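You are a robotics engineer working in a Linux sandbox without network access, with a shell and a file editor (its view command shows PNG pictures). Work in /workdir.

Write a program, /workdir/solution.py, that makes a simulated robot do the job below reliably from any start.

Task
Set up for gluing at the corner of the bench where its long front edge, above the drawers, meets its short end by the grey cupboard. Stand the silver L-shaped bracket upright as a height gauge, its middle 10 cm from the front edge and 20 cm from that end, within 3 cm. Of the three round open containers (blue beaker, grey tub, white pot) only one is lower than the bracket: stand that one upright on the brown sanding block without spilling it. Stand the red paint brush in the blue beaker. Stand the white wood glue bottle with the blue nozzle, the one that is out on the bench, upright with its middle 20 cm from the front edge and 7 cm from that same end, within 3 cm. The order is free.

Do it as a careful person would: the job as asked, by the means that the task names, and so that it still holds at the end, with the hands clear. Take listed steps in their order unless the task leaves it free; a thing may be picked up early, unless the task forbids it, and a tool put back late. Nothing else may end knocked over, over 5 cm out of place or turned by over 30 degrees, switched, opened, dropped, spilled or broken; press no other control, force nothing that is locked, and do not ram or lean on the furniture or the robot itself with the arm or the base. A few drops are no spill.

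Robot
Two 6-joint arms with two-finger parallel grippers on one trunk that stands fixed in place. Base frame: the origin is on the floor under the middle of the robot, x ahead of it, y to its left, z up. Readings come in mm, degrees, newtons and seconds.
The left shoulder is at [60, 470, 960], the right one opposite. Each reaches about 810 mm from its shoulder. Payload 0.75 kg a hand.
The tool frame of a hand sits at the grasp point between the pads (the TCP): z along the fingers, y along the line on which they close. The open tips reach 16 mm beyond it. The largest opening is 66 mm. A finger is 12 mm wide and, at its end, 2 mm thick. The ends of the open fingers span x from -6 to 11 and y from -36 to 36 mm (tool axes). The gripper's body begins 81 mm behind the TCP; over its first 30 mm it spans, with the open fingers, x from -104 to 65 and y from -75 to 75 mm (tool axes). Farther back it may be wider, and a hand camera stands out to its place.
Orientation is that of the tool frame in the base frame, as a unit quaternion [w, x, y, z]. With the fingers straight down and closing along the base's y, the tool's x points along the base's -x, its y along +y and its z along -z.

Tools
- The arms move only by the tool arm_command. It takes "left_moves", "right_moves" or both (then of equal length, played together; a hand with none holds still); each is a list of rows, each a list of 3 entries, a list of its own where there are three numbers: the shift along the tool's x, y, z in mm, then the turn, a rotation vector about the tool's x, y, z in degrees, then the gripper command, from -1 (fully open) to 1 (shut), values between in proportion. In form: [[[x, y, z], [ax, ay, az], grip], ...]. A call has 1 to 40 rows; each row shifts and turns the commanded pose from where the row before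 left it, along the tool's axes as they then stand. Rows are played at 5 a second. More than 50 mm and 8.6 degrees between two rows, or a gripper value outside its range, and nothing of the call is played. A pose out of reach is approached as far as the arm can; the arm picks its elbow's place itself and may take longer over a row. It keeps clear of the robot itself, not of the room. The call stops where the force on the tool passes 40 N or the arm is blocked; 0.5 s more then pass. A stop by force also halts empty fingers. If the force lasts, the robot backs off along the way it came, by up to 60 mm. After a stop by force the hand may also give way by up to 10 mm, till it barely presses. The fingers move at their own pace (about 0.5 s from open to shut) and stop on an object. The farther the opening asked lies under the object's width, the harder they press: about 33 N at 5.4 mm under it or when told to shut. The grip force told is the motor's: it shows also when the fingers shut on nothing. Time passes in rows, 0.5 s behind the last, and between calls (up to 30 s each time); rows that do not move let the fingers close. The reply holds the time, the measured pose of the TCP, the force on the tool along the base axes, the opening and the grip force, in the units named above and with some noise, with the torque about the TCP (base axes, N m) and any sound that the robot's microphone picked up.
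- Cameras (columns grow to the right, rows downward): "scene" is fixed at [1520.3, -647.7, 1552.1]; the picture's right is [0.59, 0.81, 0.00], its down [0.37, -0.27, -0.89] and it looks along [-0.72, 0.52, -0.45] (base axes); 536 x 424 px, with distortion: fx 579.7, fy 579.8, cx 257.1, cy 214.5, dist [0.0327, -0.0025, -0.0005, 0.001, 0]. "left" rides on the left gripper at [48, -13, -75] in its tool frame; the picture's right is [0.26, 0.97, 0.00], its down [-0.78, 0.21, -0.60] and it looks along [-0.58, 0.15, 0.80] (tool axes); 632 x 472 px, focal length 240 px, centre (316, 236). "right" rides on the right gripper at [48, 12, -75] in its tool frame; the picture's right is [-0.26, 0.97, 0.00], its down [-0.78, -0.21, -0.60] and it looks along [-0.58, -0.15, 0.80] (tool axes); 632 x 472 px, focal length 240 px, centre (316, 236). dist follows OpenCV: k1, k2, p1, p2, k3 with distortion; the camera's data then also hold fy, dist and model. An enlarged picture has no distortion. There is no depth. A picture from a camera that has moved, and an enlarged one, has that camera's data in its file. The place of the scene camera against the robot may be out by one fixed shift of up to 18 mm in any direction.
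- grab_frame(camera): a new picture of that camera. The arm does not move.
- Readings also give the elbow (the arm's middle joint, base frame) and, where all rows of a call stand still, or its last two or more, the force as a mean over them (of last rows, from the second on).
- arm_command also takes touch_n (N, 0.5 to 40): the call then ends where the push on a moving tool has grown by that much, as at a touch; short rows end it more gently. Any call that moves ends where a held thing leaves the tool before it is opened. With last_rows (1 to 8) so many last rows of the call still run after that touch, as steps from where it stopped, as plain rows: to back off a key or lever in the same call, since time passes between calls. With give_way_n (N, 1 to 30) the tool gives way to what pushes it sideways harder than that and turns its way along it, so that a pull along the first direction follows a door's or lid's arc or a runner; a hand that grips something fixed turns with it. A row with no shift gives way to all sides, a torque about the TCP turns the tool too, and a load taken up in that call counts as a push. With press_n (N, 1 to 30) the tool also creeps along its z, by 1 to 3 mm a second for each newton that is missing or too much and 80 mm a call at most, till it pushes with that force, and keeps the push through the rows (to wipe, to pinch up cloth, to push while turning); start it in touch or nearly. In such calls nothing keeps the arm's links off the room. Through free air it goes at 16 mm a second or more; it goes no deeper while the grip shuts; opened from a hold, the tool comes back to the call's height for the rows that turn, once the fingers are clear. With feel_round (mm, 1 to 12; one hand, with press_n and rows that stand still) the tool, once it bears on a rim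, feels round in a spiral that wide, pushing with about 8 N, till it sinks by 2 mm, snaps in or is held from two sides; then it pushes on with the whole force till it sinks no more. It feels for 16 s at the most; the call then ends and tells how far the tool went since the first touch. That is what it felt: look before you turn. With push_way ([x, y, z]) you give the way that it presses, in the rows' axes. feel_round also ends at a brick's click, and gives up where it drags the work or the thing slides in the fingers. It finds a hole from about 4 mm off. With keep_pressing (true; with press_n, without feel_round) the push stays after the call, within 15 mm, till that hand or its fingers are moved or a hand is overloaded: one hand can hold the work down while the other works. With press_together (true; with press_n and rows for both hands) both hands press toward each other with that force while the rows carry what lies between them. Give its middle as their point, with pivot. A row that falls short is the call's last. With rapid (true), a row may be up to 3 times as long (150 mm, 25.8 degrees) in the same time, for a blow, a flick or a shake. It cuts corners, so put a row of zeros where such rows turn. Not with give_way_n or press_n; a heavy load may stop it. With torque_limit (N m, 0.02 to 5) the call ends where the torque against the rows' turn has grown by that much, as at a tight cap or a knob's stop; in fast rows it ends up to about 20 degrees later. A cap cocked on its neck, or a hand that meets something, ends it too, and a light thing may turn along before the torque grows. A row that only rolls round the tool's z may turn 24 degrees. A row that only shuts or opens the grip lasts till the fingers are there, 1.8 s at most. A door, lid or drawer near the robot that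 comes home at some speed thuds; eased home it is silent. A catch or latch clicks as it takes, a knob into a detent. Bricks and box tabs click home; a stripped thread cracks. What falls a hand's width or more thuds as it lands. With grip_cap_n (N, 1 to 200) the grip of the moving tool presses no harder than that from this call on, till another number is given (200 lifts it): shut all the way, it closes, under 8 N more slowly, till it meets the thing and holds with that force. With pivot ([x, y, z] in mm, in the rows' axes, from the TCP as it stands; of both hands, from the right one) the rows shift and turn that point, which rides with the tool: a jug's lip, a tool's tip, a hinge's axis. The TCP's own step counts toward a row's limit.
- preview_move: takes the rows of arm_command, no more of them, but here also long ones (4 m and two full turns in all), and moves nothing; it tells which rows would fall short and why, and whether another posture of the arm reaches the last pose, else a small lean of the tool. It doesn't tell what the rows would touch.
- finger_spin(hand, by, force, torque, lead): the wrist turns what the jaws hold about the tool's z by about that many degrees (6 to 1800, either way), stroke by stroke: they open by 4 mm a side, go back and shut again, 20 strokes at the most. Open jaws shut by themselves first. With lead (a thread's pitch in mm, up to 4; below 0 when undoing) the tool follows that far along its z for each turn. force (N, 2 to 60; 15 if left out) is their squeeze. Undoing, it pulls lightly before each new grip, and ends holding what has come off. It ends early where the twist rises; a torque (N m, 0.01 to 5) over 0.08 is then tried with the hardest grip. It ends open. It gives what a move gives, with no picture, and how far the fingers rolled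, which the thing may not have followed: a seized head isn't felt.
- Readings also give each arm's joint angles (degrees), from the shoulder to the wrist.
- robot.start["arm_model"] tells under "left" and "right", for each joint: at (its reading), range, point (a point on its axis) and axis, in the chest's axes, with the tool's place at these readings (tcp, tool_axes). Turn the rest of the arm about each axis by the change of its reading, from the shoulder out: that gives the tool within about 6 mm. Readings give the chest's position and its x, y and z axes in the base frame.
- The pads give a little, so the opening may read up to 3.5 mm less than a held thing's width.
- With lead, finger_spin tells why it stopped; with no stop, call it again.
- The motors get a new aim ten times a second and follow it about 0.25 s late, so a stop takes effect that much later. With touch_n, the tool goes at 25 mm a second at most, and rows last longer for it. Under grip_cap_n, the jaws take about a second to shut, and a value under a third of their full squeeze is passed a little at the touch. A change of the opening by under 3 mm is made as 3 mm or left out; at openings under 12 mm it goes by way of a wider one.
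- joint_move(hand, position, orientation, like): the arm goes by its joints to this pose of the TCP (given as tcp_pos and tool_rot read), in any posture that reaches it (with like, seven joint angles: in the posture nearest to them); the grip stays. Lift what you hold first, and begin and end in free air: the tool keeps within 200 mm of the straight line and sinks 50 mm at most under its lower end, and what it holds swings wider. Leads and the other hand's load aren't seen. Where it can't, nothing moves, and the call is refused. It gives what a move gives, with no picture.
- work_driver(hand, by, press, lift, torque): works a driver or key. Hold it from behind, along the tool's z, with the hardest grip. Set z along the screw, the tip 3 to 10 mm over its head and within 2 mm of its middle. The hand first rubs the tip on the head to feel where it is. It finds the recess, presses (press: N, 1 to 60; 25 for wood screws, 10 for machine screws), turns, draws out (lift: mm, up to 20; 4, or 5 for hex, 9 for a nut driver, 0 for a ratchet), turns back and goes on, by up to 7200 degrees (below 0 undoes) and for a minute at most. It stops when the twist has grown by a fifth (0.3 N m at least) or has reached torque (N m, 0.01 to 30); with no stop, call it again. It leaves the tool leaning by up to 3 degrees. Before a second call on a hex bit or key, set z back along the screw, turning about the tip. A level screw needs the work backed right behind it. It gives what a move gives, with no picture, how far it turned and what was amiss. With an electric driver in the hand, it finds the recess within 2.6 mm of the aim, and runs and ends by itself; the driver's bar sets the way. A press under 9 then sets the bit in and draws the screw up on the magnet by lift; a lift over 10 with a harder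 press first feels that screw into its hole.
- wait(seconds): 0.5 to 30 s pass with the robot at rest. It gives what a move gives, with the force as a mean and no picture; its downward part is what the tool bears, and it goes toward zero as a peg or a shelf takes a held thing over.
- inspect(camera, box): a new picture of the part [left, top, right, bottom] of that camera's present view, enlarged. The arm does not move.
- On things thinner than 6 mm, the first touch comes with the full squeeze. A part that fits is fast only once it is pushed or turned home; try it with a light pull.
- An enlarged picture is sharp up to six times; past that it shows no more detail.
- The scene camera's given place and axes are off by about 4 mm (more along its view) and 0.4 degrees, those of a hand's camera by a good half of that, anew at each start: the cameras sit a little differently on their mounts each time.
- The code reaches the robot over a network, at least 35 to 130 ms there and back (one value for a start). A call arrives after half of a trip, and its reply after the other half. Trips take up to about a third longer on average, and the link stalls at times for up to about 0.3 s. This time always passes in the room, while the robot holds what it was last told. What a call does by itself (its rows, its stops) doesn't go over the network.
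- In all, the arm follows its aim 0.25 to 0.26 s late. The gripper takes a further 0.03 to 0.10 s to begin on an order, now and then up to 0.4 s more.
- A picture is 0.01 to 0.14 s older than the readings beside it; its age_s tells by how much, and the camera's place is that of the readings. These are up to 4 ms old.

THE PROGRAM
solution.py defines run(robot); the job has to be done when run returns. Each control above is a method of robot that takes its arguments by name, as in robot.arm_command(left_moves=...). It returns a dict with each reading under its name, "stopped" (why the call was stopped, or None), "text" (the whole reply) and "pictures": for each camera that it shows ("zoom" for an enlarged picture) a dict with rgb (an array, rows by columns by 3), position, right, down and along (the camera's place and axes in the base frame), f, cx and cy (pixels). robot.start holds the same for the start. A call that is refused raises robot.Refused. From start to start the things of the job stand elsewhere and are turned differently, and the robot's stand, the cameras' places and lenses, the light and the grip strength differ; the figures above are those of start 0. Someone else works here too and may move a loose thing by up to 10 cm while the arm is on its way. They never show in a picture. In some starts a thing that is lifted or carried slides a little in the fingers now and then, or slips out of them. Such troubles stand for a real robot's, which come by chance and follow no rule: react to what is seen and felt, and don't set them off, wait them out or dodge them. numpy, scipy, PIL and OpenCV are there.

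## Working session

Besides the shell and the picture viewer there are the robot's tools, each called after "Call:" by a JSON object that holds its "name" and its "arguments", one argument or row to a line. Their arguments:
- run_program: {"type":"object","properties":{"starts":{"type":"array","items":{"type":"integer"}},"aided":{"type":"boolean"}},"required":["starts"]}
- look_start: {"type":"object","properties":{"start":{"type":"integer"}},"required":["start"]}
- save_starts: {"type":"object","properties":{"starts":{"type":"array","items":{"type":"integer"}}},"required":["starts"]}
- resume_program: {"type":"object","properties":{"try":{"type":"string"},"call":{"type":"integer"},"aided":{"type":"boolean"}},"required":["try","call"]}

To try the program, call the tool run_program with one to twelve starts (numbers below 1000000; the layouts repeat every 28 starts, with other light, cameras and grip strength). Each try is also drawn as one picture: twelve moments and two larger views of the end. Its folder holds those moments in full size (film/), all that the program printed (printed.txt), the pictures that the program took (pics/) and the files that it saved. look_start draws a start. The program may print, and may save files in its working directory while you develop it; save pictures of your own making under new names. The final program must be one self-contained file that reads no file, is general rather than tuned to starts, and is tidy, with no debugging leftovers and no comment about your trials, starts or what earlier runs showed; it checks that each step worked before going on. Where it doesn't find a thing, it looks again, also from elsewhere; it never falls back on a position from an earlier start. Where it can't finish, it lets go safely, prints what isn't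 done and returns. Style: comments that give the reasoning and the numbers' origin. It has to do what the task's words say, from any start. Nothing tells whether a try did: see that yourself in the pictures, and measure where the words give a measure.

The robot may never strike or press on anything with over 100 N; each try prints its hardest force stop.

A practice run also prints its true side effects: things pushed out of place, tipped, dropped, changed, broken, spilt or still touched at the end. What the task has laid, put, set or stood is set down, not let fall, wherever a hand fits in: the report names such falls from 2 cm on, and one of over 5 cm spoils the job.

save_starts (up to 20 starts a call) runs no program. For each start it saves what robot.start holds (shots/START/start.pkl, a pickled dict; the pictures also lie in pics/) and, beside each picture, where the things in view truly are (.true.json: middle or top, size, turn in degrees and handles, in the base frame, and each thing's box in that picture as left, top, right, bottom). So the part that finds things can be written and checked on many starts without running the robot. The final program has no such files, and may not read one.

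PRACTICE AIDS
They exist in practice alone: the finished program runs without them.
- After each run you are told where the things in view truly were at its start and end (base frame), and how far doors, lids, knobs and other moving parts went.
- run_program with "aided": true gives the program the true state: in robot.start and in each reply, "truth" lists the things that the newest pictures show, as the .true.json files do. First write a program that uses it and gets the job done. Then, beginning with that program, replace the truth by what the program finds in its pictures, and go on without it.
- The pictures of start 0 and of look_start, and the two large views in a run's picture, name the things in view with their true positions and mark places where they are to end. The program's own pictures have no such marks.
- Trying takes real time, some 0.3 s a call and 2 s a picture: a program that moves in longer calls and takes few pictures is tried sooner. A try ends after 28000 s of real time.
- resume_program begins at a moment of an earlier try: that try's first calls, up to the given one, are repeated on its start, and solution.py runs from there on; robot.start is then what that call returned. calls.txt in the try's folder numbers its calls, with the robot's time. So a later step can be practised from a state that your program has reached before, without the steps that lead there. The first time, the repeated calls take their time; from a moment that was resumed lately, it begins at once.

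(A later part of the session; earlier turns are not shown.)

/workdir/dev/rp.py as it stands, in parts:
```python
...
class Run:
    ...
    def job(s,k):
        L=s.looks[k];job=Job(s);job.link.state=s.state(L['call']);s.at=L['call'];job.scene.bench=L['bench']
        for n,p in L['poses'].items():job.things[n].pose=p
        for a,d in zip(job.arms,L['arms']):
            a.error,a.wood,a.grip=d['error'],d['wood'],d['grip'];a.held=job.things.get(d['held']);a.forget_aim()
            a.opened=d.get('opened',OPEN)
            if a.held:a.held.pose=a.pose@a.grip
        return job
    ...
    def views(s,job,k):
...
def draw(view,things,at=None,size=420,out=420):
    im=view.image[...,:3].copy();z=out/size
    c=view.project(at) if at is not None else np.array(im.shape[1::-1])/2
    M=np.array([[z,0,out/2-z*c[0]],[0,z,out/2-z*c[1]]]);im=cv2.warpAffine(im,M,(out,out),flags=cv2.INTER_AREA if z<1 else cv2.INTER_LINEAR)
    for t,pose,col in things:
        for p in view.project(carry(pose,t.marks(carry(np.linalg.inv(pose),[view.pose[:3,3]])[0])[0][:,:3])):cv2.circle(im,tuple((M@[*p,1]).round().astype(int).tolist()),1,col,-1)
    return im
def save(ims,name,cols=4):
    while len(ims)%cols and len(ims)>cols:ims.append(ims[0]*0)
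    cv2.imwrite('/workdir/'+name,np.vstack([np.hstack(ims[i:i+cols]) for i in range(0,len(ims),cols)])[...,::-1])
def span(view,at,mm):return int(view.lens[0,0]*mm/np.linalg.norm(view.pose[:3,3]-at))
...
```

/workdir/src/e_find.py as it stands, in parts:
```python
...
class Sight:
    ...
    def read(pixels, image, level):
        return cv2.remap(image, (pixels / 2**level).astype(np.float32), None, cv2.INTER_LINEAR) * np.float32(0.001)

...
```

```bash
cd /workdir && cat src/g_scene.py; cat dev/run_dev.py
```

```text
# ---------------------------------------------------------------- keeping track

# Tool poses (x, y, z, heading, tilt, roll) for looking round. They were chosen to show the
# corner from all sides and to bend every joint differently, which the calibration needs.
# All keep the hand 35 mm above the tallest thing. Each arm waits and watches at its last.
SURVEY = {
    "left": [(630, 310, 1120, -70, 50, 90), (530, 330, 1085, -90, 10, 40), (370, 10, 1090, 10, 50, 190),
             (410, 100, 1115, 30, 60, -170), (350, 170, 1090, -90, 20, -130), (540, 220, 1110, -70, 70, -120),
             (500, 400, 1190, -70, 60, -160)],
    "right": [(460, -50, 1110, -20, 60, -200), (580, -170, 1110, 80, 50, 40), (410, -100, 1090, 70, 10, 80),
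              (570, -450, 1290, 40, 60, 160), (550, -330, 1140, 80, 60, -140)],
}
TILES = [158, 150, 474, 386], [20, 0, 336, 236], [296, 0, 612, 236]  # the picture's parts beside the fingers


class Moved(Trouble):
    """A thing was not where it had been seen, and has been found nearby."""


class Scene:
    """Where the bench and the things are."""

    def __init__(self, link, arms, things):
        self.arms, self.things = arms, things
        self.eyes = Eyes(link, arms)
        self.bench = None

    def shown(self, thing, pose, sight):
        """The thing's marks for one sight, each with its weight: none if hidden, little if seen end-on."""
        eye = carry(np.linalg.inv(pose), [sight.eye])[0]
        groups = thing.marks(eye)
        marks = np.vstack([group[:, :3] for group in groups])
        lengths = np.linalg.norm(eye - marks, axis=1, keepdims=True)
        rays = (eye - marks) / lengths
        probes = carry(pose, marks + np.minimum(np.arange(4, 260, 5.0)[:, None, None], lengths) * rays)
        gaps = [apart(np.pad(probes, ((0, 0), (0, 0), (0, 1))), sight.view.other_arm) - 8] + [
            other.gap(probes) for other in self.things.values() if other is not thing and other.pose is not None]
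        weights = 1.0 * (np.min(gaps, axis=(0, 1)) > 0) * sight.sees(carry(pose[None], marks))[0]
        edges = len(groups[0])
        weights[:edges] *= np.linalg.norm(np.cross(rays[:edges], groups[0][:, 3:]), axis=1)
        if thing.name == "brush":  # seen along its length, the varnish only mirrors the room
            weights[edges:] *= 1 - rays[edges:, 0] ** 2
        if thing.name == "pot":  # the glue, 13 mm under the rim, shows only through the mouth
            at_rim = marks[:, :2] + rays[:, :2] * 13 / np.maximum(rays[:, 2:], 0.01)
            weights *= (abs(marks[:, 2] - GLUE) > 0.01) | (np.hypot(*at_rim.T) < 31)
        return list(zip(groups, np.split(weights, np.cumsum([len(group) for group in groups])[:-1])))

    def refit(self, thing, pose, sights, spread, **options):
        """The best pose near a guess, its merit there, and in how many views' worth it was seen."""
        shown = [self.shown(thing, pose, sight) for sight in sights]
        pose = polish(thing, pose, sights, np.array(spread, float), shown, **options)
        total, count = rate(thing, pose[None], sights, True, shown)
        log('   fit', thing.name, (total / (count + 1e-9)).ravel().round(2), count.ravel().round(2))
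        return pose, merit(total, count + 1e-9 - 0.3)[0], count.min()

    def seek(self, thing, sights, near=None):
        """Search the bench, or 130 mm round a place, for a thing. Sets its pose, or None."""
        places = carry(self.bench, spots(np.arange(0, 680, 5), np.arange(0, 540, 5), [0]))
        if near is not None:
            places = places[np.linalg.norm(places[:, :2] - near[:2], axis=1) < 130]
        block = self.things["block"]
        if thing.name == "pot" and block.pose is not None:
            places[block.gap(places + (0, 0, 15)) < -8, 2] += 30
        thing.pose = None
        pose, quality, seen = self.refit(thing, search(thing, places, sights), sights, (2, 2, 0, 0, 0, 2 * bool(thing.period)))
        if quality > SURE and seen > 0.4:
            thing.pose = pose

    def find_all(self, views):
        """Find whatever is not in a hand, in views from all round."""
        sights = [Sight(view) for view in views]
        if self.bench is None:
            self.bench = find_corner(sights, self.eyes.wood)
        loose = [thing for thing in self.things.values() if all(arm.held is not thing for arm in self.arms)]
        for thing in loose:
            if thing.pose is not None:
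                pose, quality, seen = self.refit(thing, thing.pose, sights, self.freedom(thing))
                thing.pose = pose if quality > SURE and seen > 0.4 else None
        for thing in loose:
            if thing.pose is None:
                self.seek(thing, sights)

    @staticmethod
    def freedom(thing):
        """How a thing at rest may differ from what is believed: on the level, unless it leans."""
        if 0.2 < abs(thing.pose[2, 0]) and thing.name == "brush":
            return 4, 4, 4, 20, 8, 8
        return 3, 3, 0, 0, 0, 2 * bool(thing.period)

    def look(self, focus):
        """Look with both hands, closely at one thing, and check every thing that is in sight."""
        for arm in self.arms:
            if arm.held:
                arm.held.pose = arm.pose @ arm.grip
        sights = [Sight(self.eyes.shoot(arm, at=carry(focus.pose, focus.balls()[:, :3]).mean(0))) for arm in self.arms]
        for arm in self.arms:
            if arm.held:
                self.check_hold(arm, sights)
        moved = []
        for thing in self.things.values():
            if thing.pose is None or any(arm.held is thing for arm in self.arms):
                continue
            before = thing.pose
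            pose, quality, seen = self.refit(thing, before, sights, self.freedom(thing))
            if seen < 0.4:
                continue
            if quality < SURE:
                self.seek(thing, sights, before[:3, 3])
                if thing.pose is None:
                    thing.pose = before
                    if thing is focus: raise Trouble(f"the {thing.name} is no longer seen in its place")
                    log('   DOUBT', thing.name)
            elif thing is focus:
                thing.pose = pose
            if thing is focus: log('   focus moved by', twist_between(before, thing.pose).round(1))
            if np.linalg.norm(thing.pose[:3, 3] - before[:3, 3]) > 10:
                moved.append(thing.name)
        if moved:
            raise Moved(f"the {' and the '.join(moved)} has moved")

    def check_hold(self, arm, sights):
        """Measure how a thing sits in the fingers; it may have turned or slid."""
        thing, pivot = arm.held, arm.held.pose.copy()
        pivot[:3, 3] = arm.pose[:3, 3]
        pose, quality, seen = self.refit(thing, thing.pose, sights, (3, 3, 3, 7, 7, 7 * bool(thing.period)), frame=pivot, stiffness=0.01)
        log('   in hand', twist_between(thing.pose, pose).round(1), 'gap', thing.gap(pivot[:3, 3], pose))
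        if arm.opening < GRIP[thing.name][1]:
            raise Trouble(f"the {thing.name} has slipped out")
        if seen < 0.3:
            return
        if quality < SURE or thing.gap(arm.pose[:3, 3] + 8 * arm.pose[:3, 2], pose) > 10:
            raise Trouble(f"the {thing.name} is not in the hand as it should be")
        # Fits scatter by some 3 mm and 4 degrees, so a small change counts only in part.
        change = twist_between(pivot, pose @ np.linalg.solve(thing.pose, pivot))
        slid = np.linalg.norm(change[:3]) > 7 or np.linalg.norm(change[3:]) > 10
        thing.pose = pose if slid else pivot @ screw(0.5 * change) @ np.linalg.solve(pivot, thing.pose)
        arm.grip = np.linalg.solve(arm.pose, thing.pose)
        if slid:
            raise Moved(f"the {thing.name} has slid in the fingers")

import pickle,traceback,time
np.set_printoptions(suppress=True,linewidth=200)
LOG=open('log.txt','w')
class Rec:
    def __init__(s,robot):s.robot=robot;s.start=robot.start;s.Refused=robot.Refused;s.calls=[];s.truth={};s.clock=0
    def __getattr__(s,name):
        def call(**k):
            r=getattr(s.robot,name)(**k);s.clock=r.get('clock',s.clock)
            s.calls.append((name,k,{a:b for a,b in r.items() if a!='pictures'}))
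            if r.get('stopped'):log('STOP',r['stopped'][:14],*[(r[s+'_force'],np.delete(r[s+'_joint angles'],2).round().astype(int).tolist()) for s in('left','right') if s+'_moves' in k])
            for t in r.get('truth') or ():
                if 'centre' in t:s.truth[t['name']]=t
            return r
        return call
REC=None
EVENTS=[]
def log(*a):
    if a[0]=='TROUBLE':EVENTS.append('%d %s'%(len(REC.calls),str(a[2])[:60]))
    print(len(REC.calls),'%.0fs'%REC.clock,*a,file=LOG,flush=True)
def tell(job):
    log('KNOWN',*['%s %s'%(t.name[:3],None if t.pose is None else '%d,%d,%d/%d'%(*t.pose[:3,3],bearing(t.pose[:3,0]))) for t in job.things.values()])
LOOKS=[]
def hook(name):
    f=getattr(Scene,name)
    def g(self,arg,*a,**k):
        LOOKS.append(dict(kind=name,call=len(REC.calls),focus=getattr(arg,'name',None),bench=self.bench,poses={n:t.pose for n,t in self.things.items()},
            arms=[dict(error=a.error,wood=a.wood,held=a.held and a.held.name,grip=a.grip,opened=a.opened) for a in self.arms]))
        return f(self,arg,*a,**k)
    setattr(Scene,name,g)
hook('look');hook('find_all')
def run(robot):
    global REC
    REC=Rec(robot);job=Job(REC)
    try:
        job.work();print('done',[n for n in ORDER if job.done(n)],*EVENTS,sep='|')
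        tell(job)
    except Exception as e:
        log(traceback.format_exc());print(repr(e))
    pickle.dump(({a:b for a,b in robot.start.items() if a!='pictures'},REC.calls,LOOKS),open('calls.pkl','wb'))
```

```bash
cd /workdir && cat src/h_job.py
```

```text
# ---------------------------------------------------------------- the job

def grips_on(thing):
    """Ways to grip a thing: tool poses in its frame, the opening to come with, and a cost each.

    The far places are in reach only with the fingers tilted forward, and the camera goes
    underneath, because the box across from it stands out twice as far.
    """
    if thing.name == "bracket":  # by the upright plate: on its faces, or else on its edges
        heading, tilt = grid([90, -90, 0, 180], np.arange(35, 66, 5))
        on_edges = heading % 180 == 0
        return (shift(-28.7, 0, 42) @ pointing(heading, tilt) @ shift(z=-9),
                np.where(on_edges, 62, 30), EDGE * on_edges + ((tilt - 50) / 30) ** 2)
    if thing.name == "pot":  # from outside and low down, where it tapers to less than the opening
        heading, tilt = grid(np.arange(0, 360, 10), [40, 47, 54])
        return shift(z=15) @ pointing(heading, tilt) @ shift(z=-9), np.full(len(tilt), OPEN), ((tilt - 50) / 20) ** 2
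    if thing.name == "bottle":  # by the cap, which suits every heading and lets it hang upright
        heading, tilt = grid(np.arange(0, 360, 10), [50, 60, 70, 80])
        return shift(z=143) @ pointing(heading, tilt) @ shift(z=-7), np.full(len(tilt), 54), ((tilt - 70) / 30) ** 2
    # The lying brush, across its handle. The lowest corner of the tips just meets the bench.
    at, turn, sideways, pitch = grid([-62, -44, -24, 30], [0, 180], np.arange(-15, 16, 5), np.arange(-50, 51, 10))
    width = np.interp(at, [-62, -44, -24, 30], [24.5, 21, 16, 41])
    tools = shift(at) @ spin(2, turn) @ spin(0, sideways) @ spin(1, 180 + pitch)
    tips = tools[:, 2, :3]
    low = 6 * abs(tips[:, 0]) + (width / 2 + 1) * abs(tips[:, 1])
    return shift(z=low) @ tools @ shift(z=-TIP), width + 18, (sideways / 11) ** 2 + (pitch / 70) ** 2 + ((at + 10) / 60) ** 2


def grips_in_air():
    """Ways to take the brush's handle from the other hand, across its width or its thickness."""
    at, round_, angle, roll = grid([-70, -55, -24], [0, 90, 180, 270], [50, 65, 80, 95], [0, 180])
    tools = shift(at, 0, 6.5) @ spin(0, round_) @ spin(1, 90 + angle) @ spin(2, roll) @ shift(z=-6)
    return tools, np.where(round_ % 180, 36, 46), ((at + 62) / 40) ** 2


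class Job:
    def __init__(self, robot):
        self.link = Link(robot)
        self.arms = self.left, self.right = Arm(self.link, "left"), Arm(self.link, "right")
        self.things = {thing.name: thing for thing in make_things()}
        self.scene = Scene(self.link, self.arms, self.things)
        self.plan = Planner(self.arms, self.things)

    # ---- moving and looking

    def travel(self, arm, pose, extra=None):
        goal = arm.chain.joints(pose)
        path = self.plan.route(arm, arm.q, goal, np.array([12, 15, 20, 20, 20, 25.0]), extra=extra)
        arm.follow(path, 22 if arm.held else 40)

    def rest(self, arm):
        x, y, z, *turn = SURVEY[arm.side][-1]
        pose = shift(x, y, z) @ pointing(*turn)
        if abs(arm.q - arm.chain.joints(pose)).max() > 5:
            self.travel(arm, pose)

    def retreat(self, arm):
        """Leave a tight spot along the fingers or upward, whichever has more room."""
        now, load, ways = arm.pose, arm.held and (arm.held, arm.grip), []
        for back, up in (BACK, 0), (50, 25), (25, 45), (0, 50), (35, 0), (0, 25):
            path = arm.line(now, shift(z=up) @ now @ shift(z=-back))
            if np.isfinite(path).all() and abs(np.diff(np.vstack([arm.q, path]), axis=0)).max() < 20:
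                ways.append((np.minimum(self.plan.room(arm, path, arm.opening, load), 25).mean() + up / 50, path))
        if ways:
            arm.follow(max(ways, key=lambda way: way[0])[1], 10)

    def survey(self):
        """Look from all round, and find everything afresh."""
        first = self.scene.bench is None
        # Where something is not known, stay above the tallest thing, the 176 mm bottle.
        if first:
            self.things["unknown"] = Thing("unknown", 0, [(0, 0, 90, 2000, 2000, 90, 0)], [np.zeros((0, 6))], {})
            self.things["unknown"].pose = flat(0, 0)
        views = []
        for arm in self.arms[::-1]:
            if not arm.held:
                self.rest(arm)
        for arm in self.arms:
            for x, y, z, *turn in SURVEY[arm.side][-1 if arm.held else 0:]:
                try:
                    if not arm.held:
                        self.travel(arm, shift(x, y, z) @ pointing(*turn))
                    views.append(self.scene.eyes.shoot(arm, TILES))
                except Blocked:  # by the other arm; the remaining views will do
                    continue
        if first:
            del self.things["unknown"]
            self.scene.eyes.calibrate(views)
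        self.scene.find_all(views)

    # ---- taking and leaving

    def best_grip(self, arm, thing, grips, later=None):
        """The cheapest grip that is in reach and has room; `later` rates a grip for what follows."""
        tools, openings, costs = grips
        costs = costs.astype(float)
        for opening in np.unique(openings):
            these = openings == opening
            costs[these] += self.plan.cost_in(arm, thing.pose @ tools[these], opening, spare=[thing])
        order = [k for k in np.argsort(costs) if costs[k] < NEVER]
        best = NEVER, None, None
        for k in order[:200]:
            if costs[k] < best[0]:
                cost = costs[k] + (later(tools[k], openings[k]) if later else 0)
                best = min(best, (cost, tools[k], openings[k]), key=lambda choice: choice[0])
        return best

    def take(self, arm, thing, grips, later=None):
        """Go in and grip, looking again on the way in case the thing has been moved."""
        cost, grip, opening = self.best_grip(arm, thing, grips, later)
        if grip is None:
            raise Trouble(f"no way to grip the {thing.name}")
        log('grip', thing.name, arm.side, round(cost, 2), opening, arm.chain.joints(thing.pose @ grip).round(), grip[:3, 1:].round(2).tolist(), 'at %.0f side %.0f pitch %.0f' % (grip[0, 3] + 16 * grip[0, 2], np.degrees(np.arcsin(abs(grip[2, 1]))), np.degrees(np.arcsin(grip[0, 2]))))
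        arm.set_jaws(opening)
        self.travel(arm, thing.pose @ grip @ shift(z=-BACK))
        for back, within in (BACK, 6), (28, 2.5), (0, 3):
            goal = thing.pose @ grip @ shift(z=-back)
            if back < BACK:
                arm.slide(goal, 10 if back else 6)
            log('  settle', back, arm.settle(goal, within, 2 if back == 0 else 4))
            tool = thing.pose @ grip
            self.scene.look(thing)
            if thing.period != 360:  # gripped on its axis: its turn does not matter
                grip = np.linalg.solve(thing.pose, shift(*(thing.pose @ grip - tool)[:3, 3]) @ tool)
        force, narrowest, widest = GRIP[thing.name]
        if carry(arm.pose, [(0, 0, TIP)])[0, 2] < BENCH + 12 and thing.name == "brush":
            arm.asked = opening - 10
            arm.slide(shift(z=-6) @ thing.pose @ grip, 4)  # the tips must stay down on the bench as they close
        arm.set_jaws(0, grip_cap_n=force)
        off = twist_between(thing.pose @ grip, arm.pose)
        log('  closed', arm.opening, self.link.state[arm.side + '_finger_force'], off.round(1))
        if not narrowest < arm.opening < widest:
            arm.set_jaws(opening)
            raise Trouble(f"the fingers missed the {thing.name}")
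        off[1] = 0  # the fingers have pushed it to their middle
        arm.held, arm.grip, arm.opened = thing, np.linalg.inv(grip @ screw(off)), opening

    def lift(self, arm):
        goal = shift(z=LIFT) @ arm.pose
        arm.slide(goal, 6)
        arm.settle(goal, 7, 3)
        self.scene.look(arm.held)

    def let_go(self, arm):
        """Open, and leave along the fingers; a little higher, as the soft arm sags when it turns back."""
        arm.held = None
        arm.set_jaws(arm.opened)
        arm.slide(shift(z=10) @ arm.pose @ shift(z=-BACK), 10)

    @staticmethod
    def level_way(start, goals):
        """x, y, z and turn of an upright thing now, and LIFT above each goal."""
        start = np.r_[start[:3, 3], bearing(start[:3, 0])]
        return start, np.c_[goals[:, :3, 3] + (0, 0, LIFT), start[3] + wrap(bearing(goals[:, :3, 0]) - start[3])]

    @staticmethod
    def level_joints(arm, grip, points):
        x, y, z, yaw = np.moveaxis(points, -1, 0)
        return arm.chain.joints(flat(x, y, yaw, z) @ grip)

    def rate_places(self, arm, thing, places, grip, opening):
        """The cost of standing a thing at each of the places, with the tool at `grip` in its frame."""
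        poses, costs = places
        load, spare = (thing, np.linalg.inv(grip)), [thing, self.things.get(SUPPORT.get(thing.name))]
        # The wrist must get there without turning over, as the thing has to stay upright.
        way = self.level_joints(arm, grip, np.linspace(*np.broadcast_arrays(*self.level_way(thing.pose, poses)), 12))
        steps = np.nan_to_num(abs(np.diff(way, axis=0)).max((0, 2)), nan=360)
        return (costs + Chain.strain(way[1:-1]).max(0) / 2 + (steps / 25) ** 2 + NEVER * (steps > 60)
                + self.plan.cost(arm, shift(z=LIFT) @ poses @ grip, opening, load=load)
                + self.plan.cost_in(arm, poses @ grip, opening, spare=spare))

    def carry_to(self, arm, pose):
        """Bring the held thing, upright and as low as may be, to LIFT above a pose."""
        start, goals = self.level_way(arm.held.pose, pose[None])
        arm.follow(self.plan.route(arm, start, goals[0], np.array([60, 60, 40, 20.0]),
                                   lambda points: self.level_joints(arm, np.linalg.inv(arm.grip), points), self.risk), 18)

    def risk(self, poses):
        """The cost of a held thing being high, scraping, over the bench's edge or among the tools behind."""
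        v, u, height = np.moveaxis(carry(np.linalg.inv(self.scene.bench), poses[..., :3, 3]), -1, 0)
        return (np.maximum(height - LIFT, 0) / 40 + (np.maximum(LIFT - height, 0) / 4) ** 2
                + (np.maximum(45 - np.minimum(u, v), 0) / 15) ** 2 + (np.maximum(u - 425, 0) / 10) ** 2)

    def move(self, thing, places):
        """Take an upright thing to the best of the places that `places()` lists."""
        arm = self.left
        self.rest(self.right)
        if arm.held is not thing:
            self.take(arm, thing, grips_on(thing), lambda *how: self.rate_places(arm, thing, places(), *how).min())
            self.lift(arm)
        options = places()
        costs = self.rate_places(arm, thing, options, np.linalg.inv(arm.grip), arm.opened)
        if costs.min() >= NEVER:
            raise Trouble(f"no room to stand the {thing.name}")
        log('place', thing.name, costs.min().round(2))
        self.carry_to(arm, options[0][costs.argmin()])
        self.scene.look(self.things["block"] if thing.name == "pot" else thing)
        goal = places()[0][costs.argmin()] @ np.linalg.inv(arm.grip)
        log('  settle', 12, arm.settle(shift(z=12) @ goal))
        arm.slide(shift(z=-4) @ goal, 4)  # the soft joints make this a light touch
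        log('  down', twist_between(flat(*goal[:2, 3], 0, goal[2, 3]), flat(*arm.pose[:2, 3], 0, arm.pose[2, 3]))[:3].round(1), self.link.state[arm.side + '_force'])
        now = arm.pose @ arm.grip
        thing.pose = flat(*now[:2, 3], bearing(now[:3, 0]), options[0][0, 2, 3])
        self.let_go(arm)
        self.scene.look(thing)

    def on_bench(self, from_front, from_end):
        """Poses round a place on the bench; a third of the 30 mm allowed may be spent on room."""
        du, dv, yaw = grid([0, -8, 8], [0, -8, 8], np.arange(0, 360, 15))
        return self.scene.bench @ shift(from_end + dv, from_front + du) @ spin(2, yaw), (du**2 + dv**2) / 100

    def on_block(self):
        yaw = np.arange(0, 360, 10)
        return flat(*self.things["block"].pose[:2, 3], yaw, BENCH + 30), np.zeros(len(yaw))

    # ---- the brush

    def in_beaker(self):
        """Poses of the brush in the beaker, bristles down: upright, leaning on the rim, and a cost.

        It should lean away from the bottle's way, toward the front and the far end.
        """
        turn, side = grid(np.arange(0, 360, 15), [-1, 1])
        foot = flat(*self.things["beaker"].pose[:2, 3], turn, BENCH + 4)
        upright, leaning = (foot @ spin(1, 90 + lean) @ shift(-88, 0, -6.5) for lean in (0 * side, LEAN * side))
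        way = (leaning - upright)[:, :3, 0] @ self.scene.bench[:3, :3] / np.sin(np.radians(LEAN))
        return upright, leaning, 1 + way @ (0.8, -0.6, 0)

    def rate_dips(self, arm, grip, opening):
        upright, leaning, costs = self.in_beaker()
        brush = self.things["brush"]
        return (costs + self.plan.cost(arm, shift(z=100) @ upright @ grip, opening, load=(brush, np.linalg.inv(grip)), alone=True)
                + self.plan.cost(arm, upright @ grip, opening, spare=[brush], alone=True)
                + self.plan.cost_in(arm, leaning @ grip, opening, spare=[brush], alone=True))

    def second_grips(self, taker):
        """The grips in the air, each with the cost of bringing the brush into the beaker by it."""
        tools, openings, costs = grips_in_air()
        return tools, openings, costs + [self.rate_dips(taker, *how).min() for how in zip(tools, openings)]

    @staticmethod
    def beside(grips, first, opened):
        """The same grips, with the cost of coming close to a hand that has the grip `first`."""
        tools, openings, costs = grips
        own = placed(first, hand_balls(opened))
        gaps = np.array([apart(placed(tool @ shift(z=[0, -20, -45]), hand_balls(opening)), own).min()
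                         if cost < NEVER else 0 for tool, opening, cost in zip(*grips)])
        return tools, openings, costs + (np.maximum(20 - gaps, 0) / 10) ** 2 + NEVER * (gaps < 5)

    def hand_over(self, giver, taker):
        """Meet low over the bench, with the brush turned so that the other hand's grip suits the beaker."""
        brush = giver.held
        tools, openings, costs = self.beside(self.second_grips(taker), np.linalg.inv(giver.grip), giver.opened)
        good = np.argsort(costs)[:16]
        v, u, z, *turn = grid([130, 210, 290], [70, 140], [90, 130, 170], range(0, 360, 30), [0, 30, 60, 90], range(0, 360, 30))
        shows = self.scene.bench @ shift(v, u, z) @ pointing(*turn)
        total = self.plan.cost_in(giver, shows, giver.opened, load=(brush, giver.grip), least=15, alone=True) + z / 100
        shows, total = shows[total < 5], total[total < 5]
        total = total + np.min([costs[k] + self.plan.cost_in(
            taker, shows @ giver.grip @ tools[k], openings[k], spare=[brush], least=10, alone=True) for k in good], axis=0)
        if not (total < NEVER).any():
            raise Trouble("no place to hand the brush over")
        log('handover', total.min().round(2), np.linalg.solve(self.scene.bench, shows[total.argmin()])[:3, 3], giver.chain.joints(shows[total.argmin()]).round())
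        self.travel(giver, shows[total.argmin()], self.risk)
        giver.settle(shows[total.argmin()], 8, 2)
        self.scene.look(brush)
        self.take(taker, brush, (tools, openings, costs))
        self.let_go(giver)
        self.scene.look(brush)

    def draw_near(self):
        """Lay a fingertip on the brush's ferrule and draw it to where it can be gripped better.

        Far out and lying across the arm's reach, it could be gripped only with one finger high.
        """
        brush, arm = self.things["brush"], self.right
        self.rest(self.left)
        spot = carry(brush.pose, [(25, 0, 13)])[0]
        touch = shift(*spot) @ pointing(bearing(spot - arm.chain.shoulder), 42) @ shift(-6, 0, -TIP)
        tools, openings, costs = grips_on(brush)
        best = NEVER, None
        for pull in spots(np.arange(-100, 1, 20), np.arange(-100, 101, 20), [0]):
            pose, way = shift(*pull) @ brush.pose, spot + np.linspace(0, 1, 5)[:, None] * pull
            front = np.linalg.solve(self.scene.bench, shift(*way[-1]))[1, 3]
            if front > 45 and all(other.gap(carry(pose, brush.balls()[:, :3])).min() > 30 for other in self.things.values()
                                  if other is not brush and other.pose is not None):
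                cost = (costs + Chain.strain(arm.chain.joints(pose @ tools))).min() + np.linalg.norm(pull) / 100
                best = min(best, (cost, pull), key=lambda choice: choice[0])
        if best[1] is None or self.plan.cost_in(arm, touch, 0, spare=[brush]) >= NEVER:
            raise Trouble("no way to reach the brush")
        log('draw', round(best[0], 2), best[1], arm.chain.joints(touch).round())
        arm.set_jaws(0)
        self.travel(arm, shift(z=30) @ touch)
        arm.settle(shift(z=25) @ touch)
        self.scene.look(brush)
        arm.slide(shift(z=-7) @ touch, 6)
        log('  down', (arm.pose - touch)[:3, 3].round(1), self.link.state[arm.side + '_force'])
        arm.slide(shift(*best[1] - (0, 0, 7)) @ touch, 8)
        log('  down', (arm.pose - touch)[:3, 3].round(1), self.link.state[arm.side + '_force'])
        arm.slide(shift(z=60) @ arm.pose)
        brush.pose = shift(*best[1]) @ brush.pose
        arm.set_jaws(OPEN)
        self.scene.look(brush)

    def pick_brush(self):
        """Take the brush with the hand, and by the grip, that leave the easiest way into the beaker."""
        brush, options = self.things["brush"], []
        if min(self.best_grip(arm, brush, grips_on(brush))[0] for arm in self.arms) > AWKWARD:
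            self.draw_near()
        for arm, other in self.arms, self.arms[::-1]:
            if self.best_grip(arm, brush, grips_on(brush))[0] < NEVER:
                def later(*how, arm=arm, seconds=self.second_grips(other)):
                    return min(self.rate_dips(arm, *how).min(), HANDOVER + self.beside(seconds, *how)[2].min())
                options.append((self.best_grip(arm, brush, grips_on(brush), later)[0], later, arm, other))
        if not options:
            raise Trouble("no way to grip the brush")
        _, later, arm, other = min(options, key=lambda option: option[0])
        self.rest(other)
        self.take(arm, brush, grips_on(brush), later)
        self.lift(arm)

    def stand_brush(self):
        brush = self.things["brush"]
        if not any(arm.held for arm in self.arms):
            self.pick_brush()
        arm, other = self.arms if self.left.held else self.arms[::-1]
        if self.rate_dips(arm, np.linalg.inv(arm.grip), arm.opened).min() > HANDOVER + 2:
            self.hand_over(arm, other)
            arm, other = other, arm
        self.rest(other)
        costs = self.rate_dips(arm, np.linalg.inv(arm.grip), arm.opened)
        if costs.min() >= NEVER:
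            raise Trouble("no room to bring the brush into the beaker")
        log('dip', arm.side, costs.min().round(2))

        def tool(stage, above=0.0):
            return shift(z=above) @ self.in_beaker()[stage][costs.argmin()] @ np.linalg.inv(arm.grip)

        self.travel(arm, tool(0, 100), self.risk)
        arm.settle(tool(0, 100), 6)
        self.scene.look(self.things["beaker"])
        arm.settle(tool(0, 88))
        arm.slide(tool(0, 6), 9)
        arm.slide(tool(1, 4), 6)
        arm.slide(tool(1, -3), 4)
        log('  down', twist_between(tool(1), arm.pose).round(1), self.link.state[arm.side + '_force'])
        brush.pose = arm.pose @ arm.grip
        self.let_go(arm)
        self.scene.look(brush)

    # ---- the whole job

    def step(self, name):
        thing = self.things[name]
        for needed in name, SUPPORT.get(name, name):
            if self.things[needed].pose is None:
                raise Trouble(f"the {needed} was not found")
        if name == "brush":
            self.stand_brush()
        else:
            self.move(thing, self.on_block if name == "pot" else lambda: self.on_bench(*PLACES[name]))

    def done(self, name):
        """Whether a thing was last seen as the task wants it, with a margin for what sight may be off."""
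        thing = self.things[name]
        base = self.things[SUPPORT[name]].pose if name in SUPPORT else self.scene.bench
        if thing.pose is None or base is None or any(arm.held is thing for arm in self.arms):
            return False
        pose = np.linalg.solve(base, thing.pose)
        if name == "brush":  # steep, with its lower end down inside the 80 mm beaker
            x, y, z = min(carry(pose, [(-88, 0, 6.5), (88, 0, 6.5)]), key=lambda end: end[2])
            return abs(pose[2, 0]) > 0.7 and np.hypot(x, y) < 34 and z < 30
        x, y, z = pose[:3, 3]
        if name == "pot":  # the block's top is 110 x 62 mm
            return pose[2, 2] > 0.98 and z > 20 and abs(x) < 35 and abs(y) < 15
        return pose[2, 2] > 0.98 and z < 10 and np.hypot(*np.subtract((y, x), PLACES[name])) < 23

    def confirm(self):
        """Take the hands away and look over the result."""
        for arm in self.arms:
            self.rest(arm)
        for name in ORDER:
            self.scene.look(self.things[name])

    def recover(self, trouble):
        """Get clear after a trouble, and look afresh unless it is known what has changed."""
        for arm in self.arms:
            if arm.held and arm.opening < GRIP[arm.held.name][1]:
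                arm.held = None
            if not arm.held and self.plan.room(arm, arm.q[None], arm.opening)[0] < 25:
                arm.set_jaws(max(arm.asked, arm.opened))
                self.retreat(arm)
        if not isinstance(trouble, Moved):
            self.survey()

    def work(self):
        """Do the steps in their order; one that fails waits till the others have had their turn."""
        failures, trouble = dict.fromkeys(ORDER, 0.0), Trouble("nothing has been seen yet")
        for _ in range(40):
            name = None
            try:
                if trouble:
                    self.recover(trouble)
                    trouble = None
                    tell(self)
                waiting = [name for name in ORDER if not self.done(name) and failures[name] < 4]
                in_hand = [arm.held.name for arm in self.arms if arm.held]
                if in_hand or waiting:
                    name = in_hand[0] if in_hand else min(waiting, key=lambda name: int(failures[name] / 2))
                    log('STEP', name)
                    self.step(name)
                    failures[name] += 0.5
                else:
                    self.confirm()
                    if all(self.done(name) or failures[name] >= 4 for name in ORDER):
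                        return
            except Trouble as error:
                trouble = error
                log('TROUBLE', type(error).__name__, error)
                if name:
                    failures[name] += 0.25 if isinstance(error, Moved) else 1
                    if failures[name] > 6: return


EDGE, LEAN, SURE, HANDOVER, AWKWARD = 2.0, 14.0, 0.2, 3.0, 2.8
GRIP = {"bracket": (200, 0.5, 44), "pot": (20, 50, 65), "bottle": (200, 22, 40), "brush": (200, 6, 46)}
ORDER = "bracket", "pot", "brush", "bottle"
SUPPORT = {"pot": "block", "brush": "beaker"}
PLACES = {"bracket": (100, 200), "bottle": (200, 70)}  # from the front edge and from the end
```

```bash
cd /workdir && cat dev/rp.py dev/show.py dev/tr.py dev/t5.py dev/fake.py dev/off.py; ls runs; du -sh runs; df -h /workdir
```

```text
# offline replay of the looks of a dev run
import sys,pickle,time,glob,os,json
for f in sorted(glob.glob('/workdir/src/*.py')): exec(compile(open(f).read(),f,'exec'))
np.set_printoptions(suppress=True,linewidth=200,precision=2)
QUIET=[False]
def log(*a):
    if not QUIET[0]:print(*a)
NAMES=dict(beaker='water beaker',block='sanding block',bottle='glue bottle',tub='glue tub',brush='paint brush',pot='glue pot',bracket='angle bracket')
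class Run:
    def __init__(s,run):
        s.run=run=run if os.path.exists(run) else '/workdir/runs/'+run
        s.start,s.calls,s.looks=pickle.load(open(run+'/calls.pkl','rb'))
        files=sorted((f for f in glob.glob(run+'/pics/*.png') if not os.path.basename(f).startswith('000_')),key=lambda f:int(os.path.basename(f).split('_')[0]))
        idx=[i for i,c in enumerate(s.calls) if c[0] in('grab_frame','inspect')]
        s.file=dict(zip(idx,files[-len(idx):]));s.Refused=Exception
    def pic(s,i):
        f=s.file[i];d=json.load(open(f[:-3]+'json'));d['rgb']=cv2.imread(f)[...,::-1].copy();return d
    def state(s,call):
        return next((c[2] for c in s.calls[:call][::-1] if 'left_tcp_pos' in c[2]),s.start)
    def truth(s,call):
        out={}
        for c in s.calls[:call]:
            for t in c[2].get('truth') or ():out[t['name']]=t
        return out
    def grab_frame(s,camera):
        assert s.calls[s.at][0]=='grab_frame',s.at;s.at+=1;return {'pictures':{camera:s.pic(s.at-1)}}
    def inspect(s,camera,box):
        if s.calls[s.at][0]!='inspect':return {'pictures':{'zoom':s.pic(s.at-1)}}
        s.at+=1;return {'pictures':{'zoom':s.pic(s.at-1)}}
    def job(s,k):
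        L=s.looks[k];job=Job(s);job.link.state=s.state(L['call']);s.at=L['call'];job.scene.bench=L['bench']
        for n,p in L['poses'].items():job.things[n].pose=p
        for a,d in zip(job.arms,L['arms']):
            a.error,a.wood,a.grip=d['error'],d['wood'],d['grip'];a.held=job.things.get(d['held']);a.forget_aim()
            a.opened=d.get('opened',OPEN)
            if a.held:a.held.pose=a.pose@a.grip
        return job
    def view(s,job,i):
        """the view whose grab_frame is call index i"""
        arm=job.arms[s.calls[i][1]['camera']=='right'];keep=job.link.state;job.link.state=s.state(i);pics=[s.pic(i)];j=i+1
        while j<len(s.calls) and s.calls[j][0]=='inspect':pics.append(s.pic(j));j+=1
        v=View(arm,pics);v.other_arm=job.arms[arm is job.arms[0]].balls();job.link.state=keep;return v
    def views(s,job,k):
        L=s.looks[k];out=[]
        if L['kind']=='look':
            i=L['call']
            while i<len(s.calls) and s.calls[i][0] in('grab_frame','inspect') and len(out)<2:
                if s.calls[i][0]=='grab_frame':out.append(s.view(job,i))
                i+=1
        else:
            lo=s.looks[k-1]['call']+4 if k else 0
            out=[s.view(job,i) for i in range(lo,L['call']) if s.calls[i][0]=='grab_frame']
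        return out
    def list(s):
        for k,L in enumerate(s.looks):print(k,L['kind'],L['call'],L['focus'],[a['held'] for a in L['arms']])
def draw(view,things,at=None,size=420,out=420):
    im=view.image[...,:3].copy();z=out/size
    c=view.project(at) if at is not None else np.array(im.shape[1::-1])/2
    M=np.array([[z,0,out/2-z*c[0]],[0,z,out/2-z*c[1]]]);im=cv2.warpAffine(im,M,(out,out),flags=cv2.INTER_AREA if z<1 else cv2.INTER_LINEAR)
    for t,pose,col in things:
        for p in view.project(carry(pose,t.marks(carry(np.linalg.inv(pose),[view.pose[:3,3]])[0])[0][:,:3])):cv2.circle(im,tuple((M@[*p,1]).round().astype(int).tolist()),1,col,-1)
    return im
def save(ims,name,cols=4):
    while len(ims)%cols and len(ims)>cols:ims.append(ims[0]*0)
    cv2.imwrite('/workdir/'+name,np.vstack([np.hstack(ims[i:i+cols]) for i in range(0,len(ims),cols)])[...,::-1])
def span(view,at,mm):return int(view.lens[0,0]*mm/np.linalg.norm(view.pose[:3,3]-at))
if __name__=='__main__' and len(sys.argv)>1 and sys.argv[0].endswith('rp.py'):
    r=Run(sys.argv[1])
    if len(sys.argv)==2:r.list()
    else:
        ims=[]
        for k in map(int,sys.argv[2:]):
            job=r.job(k);views=r.views(job,k);f=job.things[r.looks[k]['focus']];held=[a.held for a in job.arms if a.held];before={t:t.pose for t in job.things.values() if t.pose is not None};r.at=r.looks[k]['call']
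            try:job.scene.look(f)
            except Trouble as e:print('!!',e)
            at=carry(before[f],f.balls()[:,:3]).mean(0)
            for v in views:ims.append(draw(v,[(t,p,(255,0,0)) for t,p in before.items()]+[(t,t.pose,(0,255,0)) for t in {f,*held} if t.pose is not None],at,min(1100,span(v,at,190))))
        save(ims,'o.png')
import re,sys
L=open((sys.argv[1] if '/' in sys.argv[1] else '/workdir/runs/'+sys.argv[1])+'/log.txt').read().split('\n');out=[];cur=None
lo,hi=(int(sys.argv[2]),int(sys.argv[3])) if len(sys.argv)>3 else (0,1e9);full=len(sys.argv)>4
for l in L:
    n=re.match(r'(\d+) ',l)
    if n and not lo<=int(n[1])<=hi:continue
    m=re.match(r'(\d+) \S+\s+fit (\w+) \[(.*?)\] \[(.*?)\]',l)
    if m:
        e,c=map(float,m[3].split());k=min(map(float,m[4].split()))
        if not full and ((e+.15)*(c+.05)>.3 or k<.4):continue
        s='%s %.2f/%.2f(%.1f)'%(m[2][:3],e,c,k)
    else:
        if 'KNOWN' in l and not full or re.match(r'\s+[~^]',l) or not l:continue
        s=re.sub(r'\[\[.*\]\]','',re.sub(r'\s+',' ',re.sub(r'^\d+ \d+s','',l)))
        s=re.sub(r'\d+\.\d{3,}',lambda m:'%.1f'%float(m[0]),s)[:170].replace('focus moved by','mv').replace('[ ','[').replace(' ]',']').replace('-0.,','0,').replace('-0. ','0 ').replace('. ',' ').replace(' 0 0 0 ',' ').replace('settle','s').strip()
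    if out and (n and cur==n[1] or re.search(r's \d+\S* \S+$',out[-1])):out[-1]+=' '+s
    else:out.append((n[1]+' ' if n else '')+s)
    cur=n[1] if n else None
print('\n'.join(out))
# true track of a thing in an aided run
import pickle,sys
s,c,L=pickle.load(open('/workdir/runs/'+sys.argv[1]+'/calls.pkl','rb'));last=None
lo,hi=(int(sys.argv[3]),int(sys.argv[4])) if len(sys.argv)>4 else (0,9999)
for i,(n,k,r) in enumerate(c):
    for t in r.get('truth') or ():
        if sys.argv[2] in t['name'] and 'tilt' in t and lo<=i+1<=hi:
            v=(*map(int,t['centre']),int(t['yaw']),int(t['tilt']))
            if last is None or max(abs(a-b) for a,b in zip(v,last))>1:print('%d:'%(i+1),*v,end=' | ');last=v
print()
exec(open('/workdir/dev/rp.py').read().split("if __name__")[0])
# usage: run thing mm look...
r=Run(sys.argv[1]);ims=[]
for c in map(int,sys.argv[4:]):
    k=min(range(len(r.looks)),key=lambda k:abs(r.looks[k]['call']-c));job=r.job(k);t=job.things[sys.argv[2]];at=carry(t.pose,t.balls()[:,:3]).mean(0)
    for v in r.views(job,k)[-2:]:ims.append(draw(v,[(t,t.pose,(0,255,0))],at,min(1260,span(v,at,float(sys.argv[3]))),400))
save(ims,'o.png')
# kinematic stand-in robot + truth scene: exercises the planning without the simulator
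exec(open('/workdir/dev/off.py').read().split("if __name__")[0])
import traceback
VERB=os.environ.get('V')
def log(*a):
    if VERB:print(*a)
    if a[0] in('grip','place','handover','dip','draw'):OUT.append('%s %s'%(a[0] if a[0]!='grip' else a[1][:3]+a[2][0],[x for x in a if isinstance(x,(float,np.floating))][0])+(' '+a[-1] if a[1]=='brush' else ' E' if a[1]=='bracket' and a[0]=='grip' and a[4]>40 else ''))
class Fake:
    def __init__(s,n):
        s.start=pickle.load(open(f'/workdir/shots/{n}/start.pkl','rb'));s.state=dict(s.start);s.state['stopped']=None;s.arms={}
    def arm_command(s,**k):
        for side,arm in s.arms.items():
            if side+'_moves' in k:
                rows=k[side+'_moves'];q=arm.aim-arm.lead(arm.aim,arm.way);q=arm.aim-arm.lead(q,arm.way);s.state=dict(s.state);s.state['clock']+=.5+len(rows)/5
                s.state[side+'_joint angles']=np.insert(q,2,0);s.state[side+'_tcp_pos']=arm.chain.tool(q)[:3,3];s.state[side+'_grip_width']=max(arm.asked,15)
        return s.state
GRIP={k:(v[0],0,99) for k,v in GRIP.items()}
for n in map(int,sys.argv[1:]):
    OUT=[];r=Fake(n);job=Job(r);r.arms={a.side:a for a in job.arms};tr=start_truth(n);t0=time.time()
    c=np.array(tr['workbench top']['top'][:2]);job.scene.bench=flat(*c,-45)@shift(-900,-400)
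    for t in job.things.values():t.pose=job.scene.bench@shift(319,218) if t.name=='tub' else tpose(tr,t.name)
    def look(f):
        for a in job.arms:
            if a.held:a.held.pose=a.pose@a.grip
    job.scene.look=look
    try:
        for a in job.arms[::-1]:job.rest(a)
        for name in ORDER:job.step(name)
    except Trouble as e:OUT.append('!! '+str(e))
    print(n,'%.0fs cpu %.0f'%(r.state['clock'],time.time()-t0),' | '.join(OUT),flush=True)
# offline replay of a survey
import sys,pickle,time,glob,os
for f in sorted(glob.glob('/workdir/src/*.py')): exec(compile(open(f).read(),f,'exec'))
np.set_printoptions(suppress=True,linewidth=200,precision=2)
START=pickle.load(open('/workdir/shots/0/start.pkl','rb'))
class FakeRobot: start=START
def start_truth(n):
    import json;out={}
    for f in glob.glob(f'/workdir/shots/{n}/pics/*.true.json'):
        d=json.load(open(f));d=d['things'] if isinstance(d,dict) and 'things' in d else d
        out.update({t['name']:t for t in d})
    return out
def load(run,cache=True):
    log,truth=pickle.load(open(run+'/survey.pkl','rb'))
    truth={**start_truth(int(run.split('start')[-1])%28),**truth}
    c=np.array(truth['workbench top']['top' if 'top' in truth['workbench top'] else 'centre'][:2]);U=np.array([1,1])/2**.5;V=np.array([1,-1])/2**.5
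    truth['corner']=c-400*U-900*V;truth['glue tub']=dict(centre=[*(truth['corner']+218*U+319*V),893],yaw=0,size=[76,76,85])
    link=Link(FakeRobot);link.state=dict(START);link.state.update(log[0][1])
    arms=[Arm(link,s) for s in('left','right')];eyes=Eyes(link,arms);views=[]
    for side,state,pics in log:
        link.state=state;v=View(arms[side=='right'],pics)
        views.append(v)
    if cache and os.path.exists(run+'/cal.pkl'):
        errs,owns,woods,eyes.wood=pickle.load(open(run+'/cal.pkl','rb'))
        for a,e in zip(arms,errs):a.error=e
        for v,o,w in zip(views,owns,woods):v.own=o;v.wood=w;v.locate()
        eyes.survey=list(views);eyes.views=list(views)
    else:
        t=time.process_time();ag=eyes.calibrate(views);print(run,'cpu',round(time.process_time()-t,1),len(eyes.wood))
        pickle.dump(([a.error for a in arms],[v.own for v in views],[v.wood for v in views],eyes.wood),open(run+'/cal.pkl','wb'))
    for a in arms:a.wood=np.median([v.wood for v in views if v.arm is a],0)
    return eyes,views,truth
NAMES=dict(beaker='water beaker',block='sanding block',bottle='glue bottle',tub='glue tub',brush='paint brush',pot='glue pot',bracket='angle bracket')
def tpose(truth,n):t=truth[NAMES[n]];return flat(*t['centre'][:2],t['yaw'])
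if __name__=='__main__':
    for r in sys.argv[1:]:load(r,False)
007_start1
007_start13
007_start6
008_start1
009_start0
009_start10
009_start11
009_start12
009_start2
009_start3
009_start4
009_start5
009_start6
009_start7
009_start8
009_start9
011_start1
012_start1
013_start0
013_start2
013_start3
013_start4
013_start5
013_start6
013_start7
013_start8
014_start0
014_start2
014_start3
014_start4
014_start7
014_start8
3.0G	runs
Filesystem      Size  Used Avail Use% Mounted on
/dev/vda        252G  4.5G   77G   6% /
```

```bash
cd /workdir && export OMP_NUM_THREADS=1 OPENBLAS_NUM_THREADS=1 && python3 dev/rp.py 014_start7 | head -8; python3 dev/show.py 014_start7 0 130 f | head -20; ls runs/014_start7 runs/014_start7/film; cat > dev/t7.py <<'E'
exec(open('/workdir/dev/rp.py').read().split("if __name__")[0])
r=Run(sys.argv[1]);k=int(sys.argv[2]);job=r.job(k);views=r.views(job,k);at=np.array([float(a) for a in sys.argv[3].split(',')]);mm=float(sys.argv[4])
save([draw(v,[],at,min(1260,span(v,at,mm)),300) for v in views],'o.png')
E
python3 dev/t7.py 014_start7 0 538,144,870 160
```

```text
0 find_all 66 None [None, None]
1 find_all 129 None [None, None]
2 find_all 192 None [None, None]
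3 look 195 pot [None, None]
4 look 200 pot [None, None]
5 look 205 pot [None, None]
6 look 212 pot ['pot', None]
7 look 217 block ['pot', None]
66 corner [254.6 35.6] -45.3 [0.59 0.79] [24 14.] bea 0.71/0.74(7.6) blo 0.58/0.89(6.8) bot 0.67/0.79(7.0) tub 0.75/0.88(7.7) bru 0.82/0.95(5.1) pot 0.75/0.97(6.8) bra 0.20/0.99(7.9) KNOWN bea 651,91,850/0 blo 327,29,850/60 bot 603,222,850/101 tub 631,-37,850/0 bru 592,-140,850/134 pot 436,114,850/0 bra 839,6,850/48 STEP bracket TROUBLE Trouble no way to grip the bracket
129 bea 0.75/0.82(6.8) blo 0.54/0.88(7.1) bot 0.59/0.78(6.8) tub 0.75/0.88(7.6) bru 0.80/0.95(5.6) pot 0.74/0.97(7.0) bra 0.20/0.99(7.7) KNOWN bea 650,90,850/0 blo 327,28,850/61 bot 603,222,850/101 tub 632,-37,850/0 bru 592,-140,850/134 pot 436,113,850/0 bra 840,8,850/48 STEP bracket TROUBLE Trouble no way to grip the bracket
runs/014_start7:
calls.pkl
calls.txt
film
film.png
log.txt
pics
printed.txt
solution.py

runs/014_start7/film:
00_0s.png
01_27s.png
02_51s.png
03_83s.png
04_142s.png
05_196s.png
06_237s.png
07_300s.png
08_360s.png
09_453s.png
10_538s.png
11_657s.png
```

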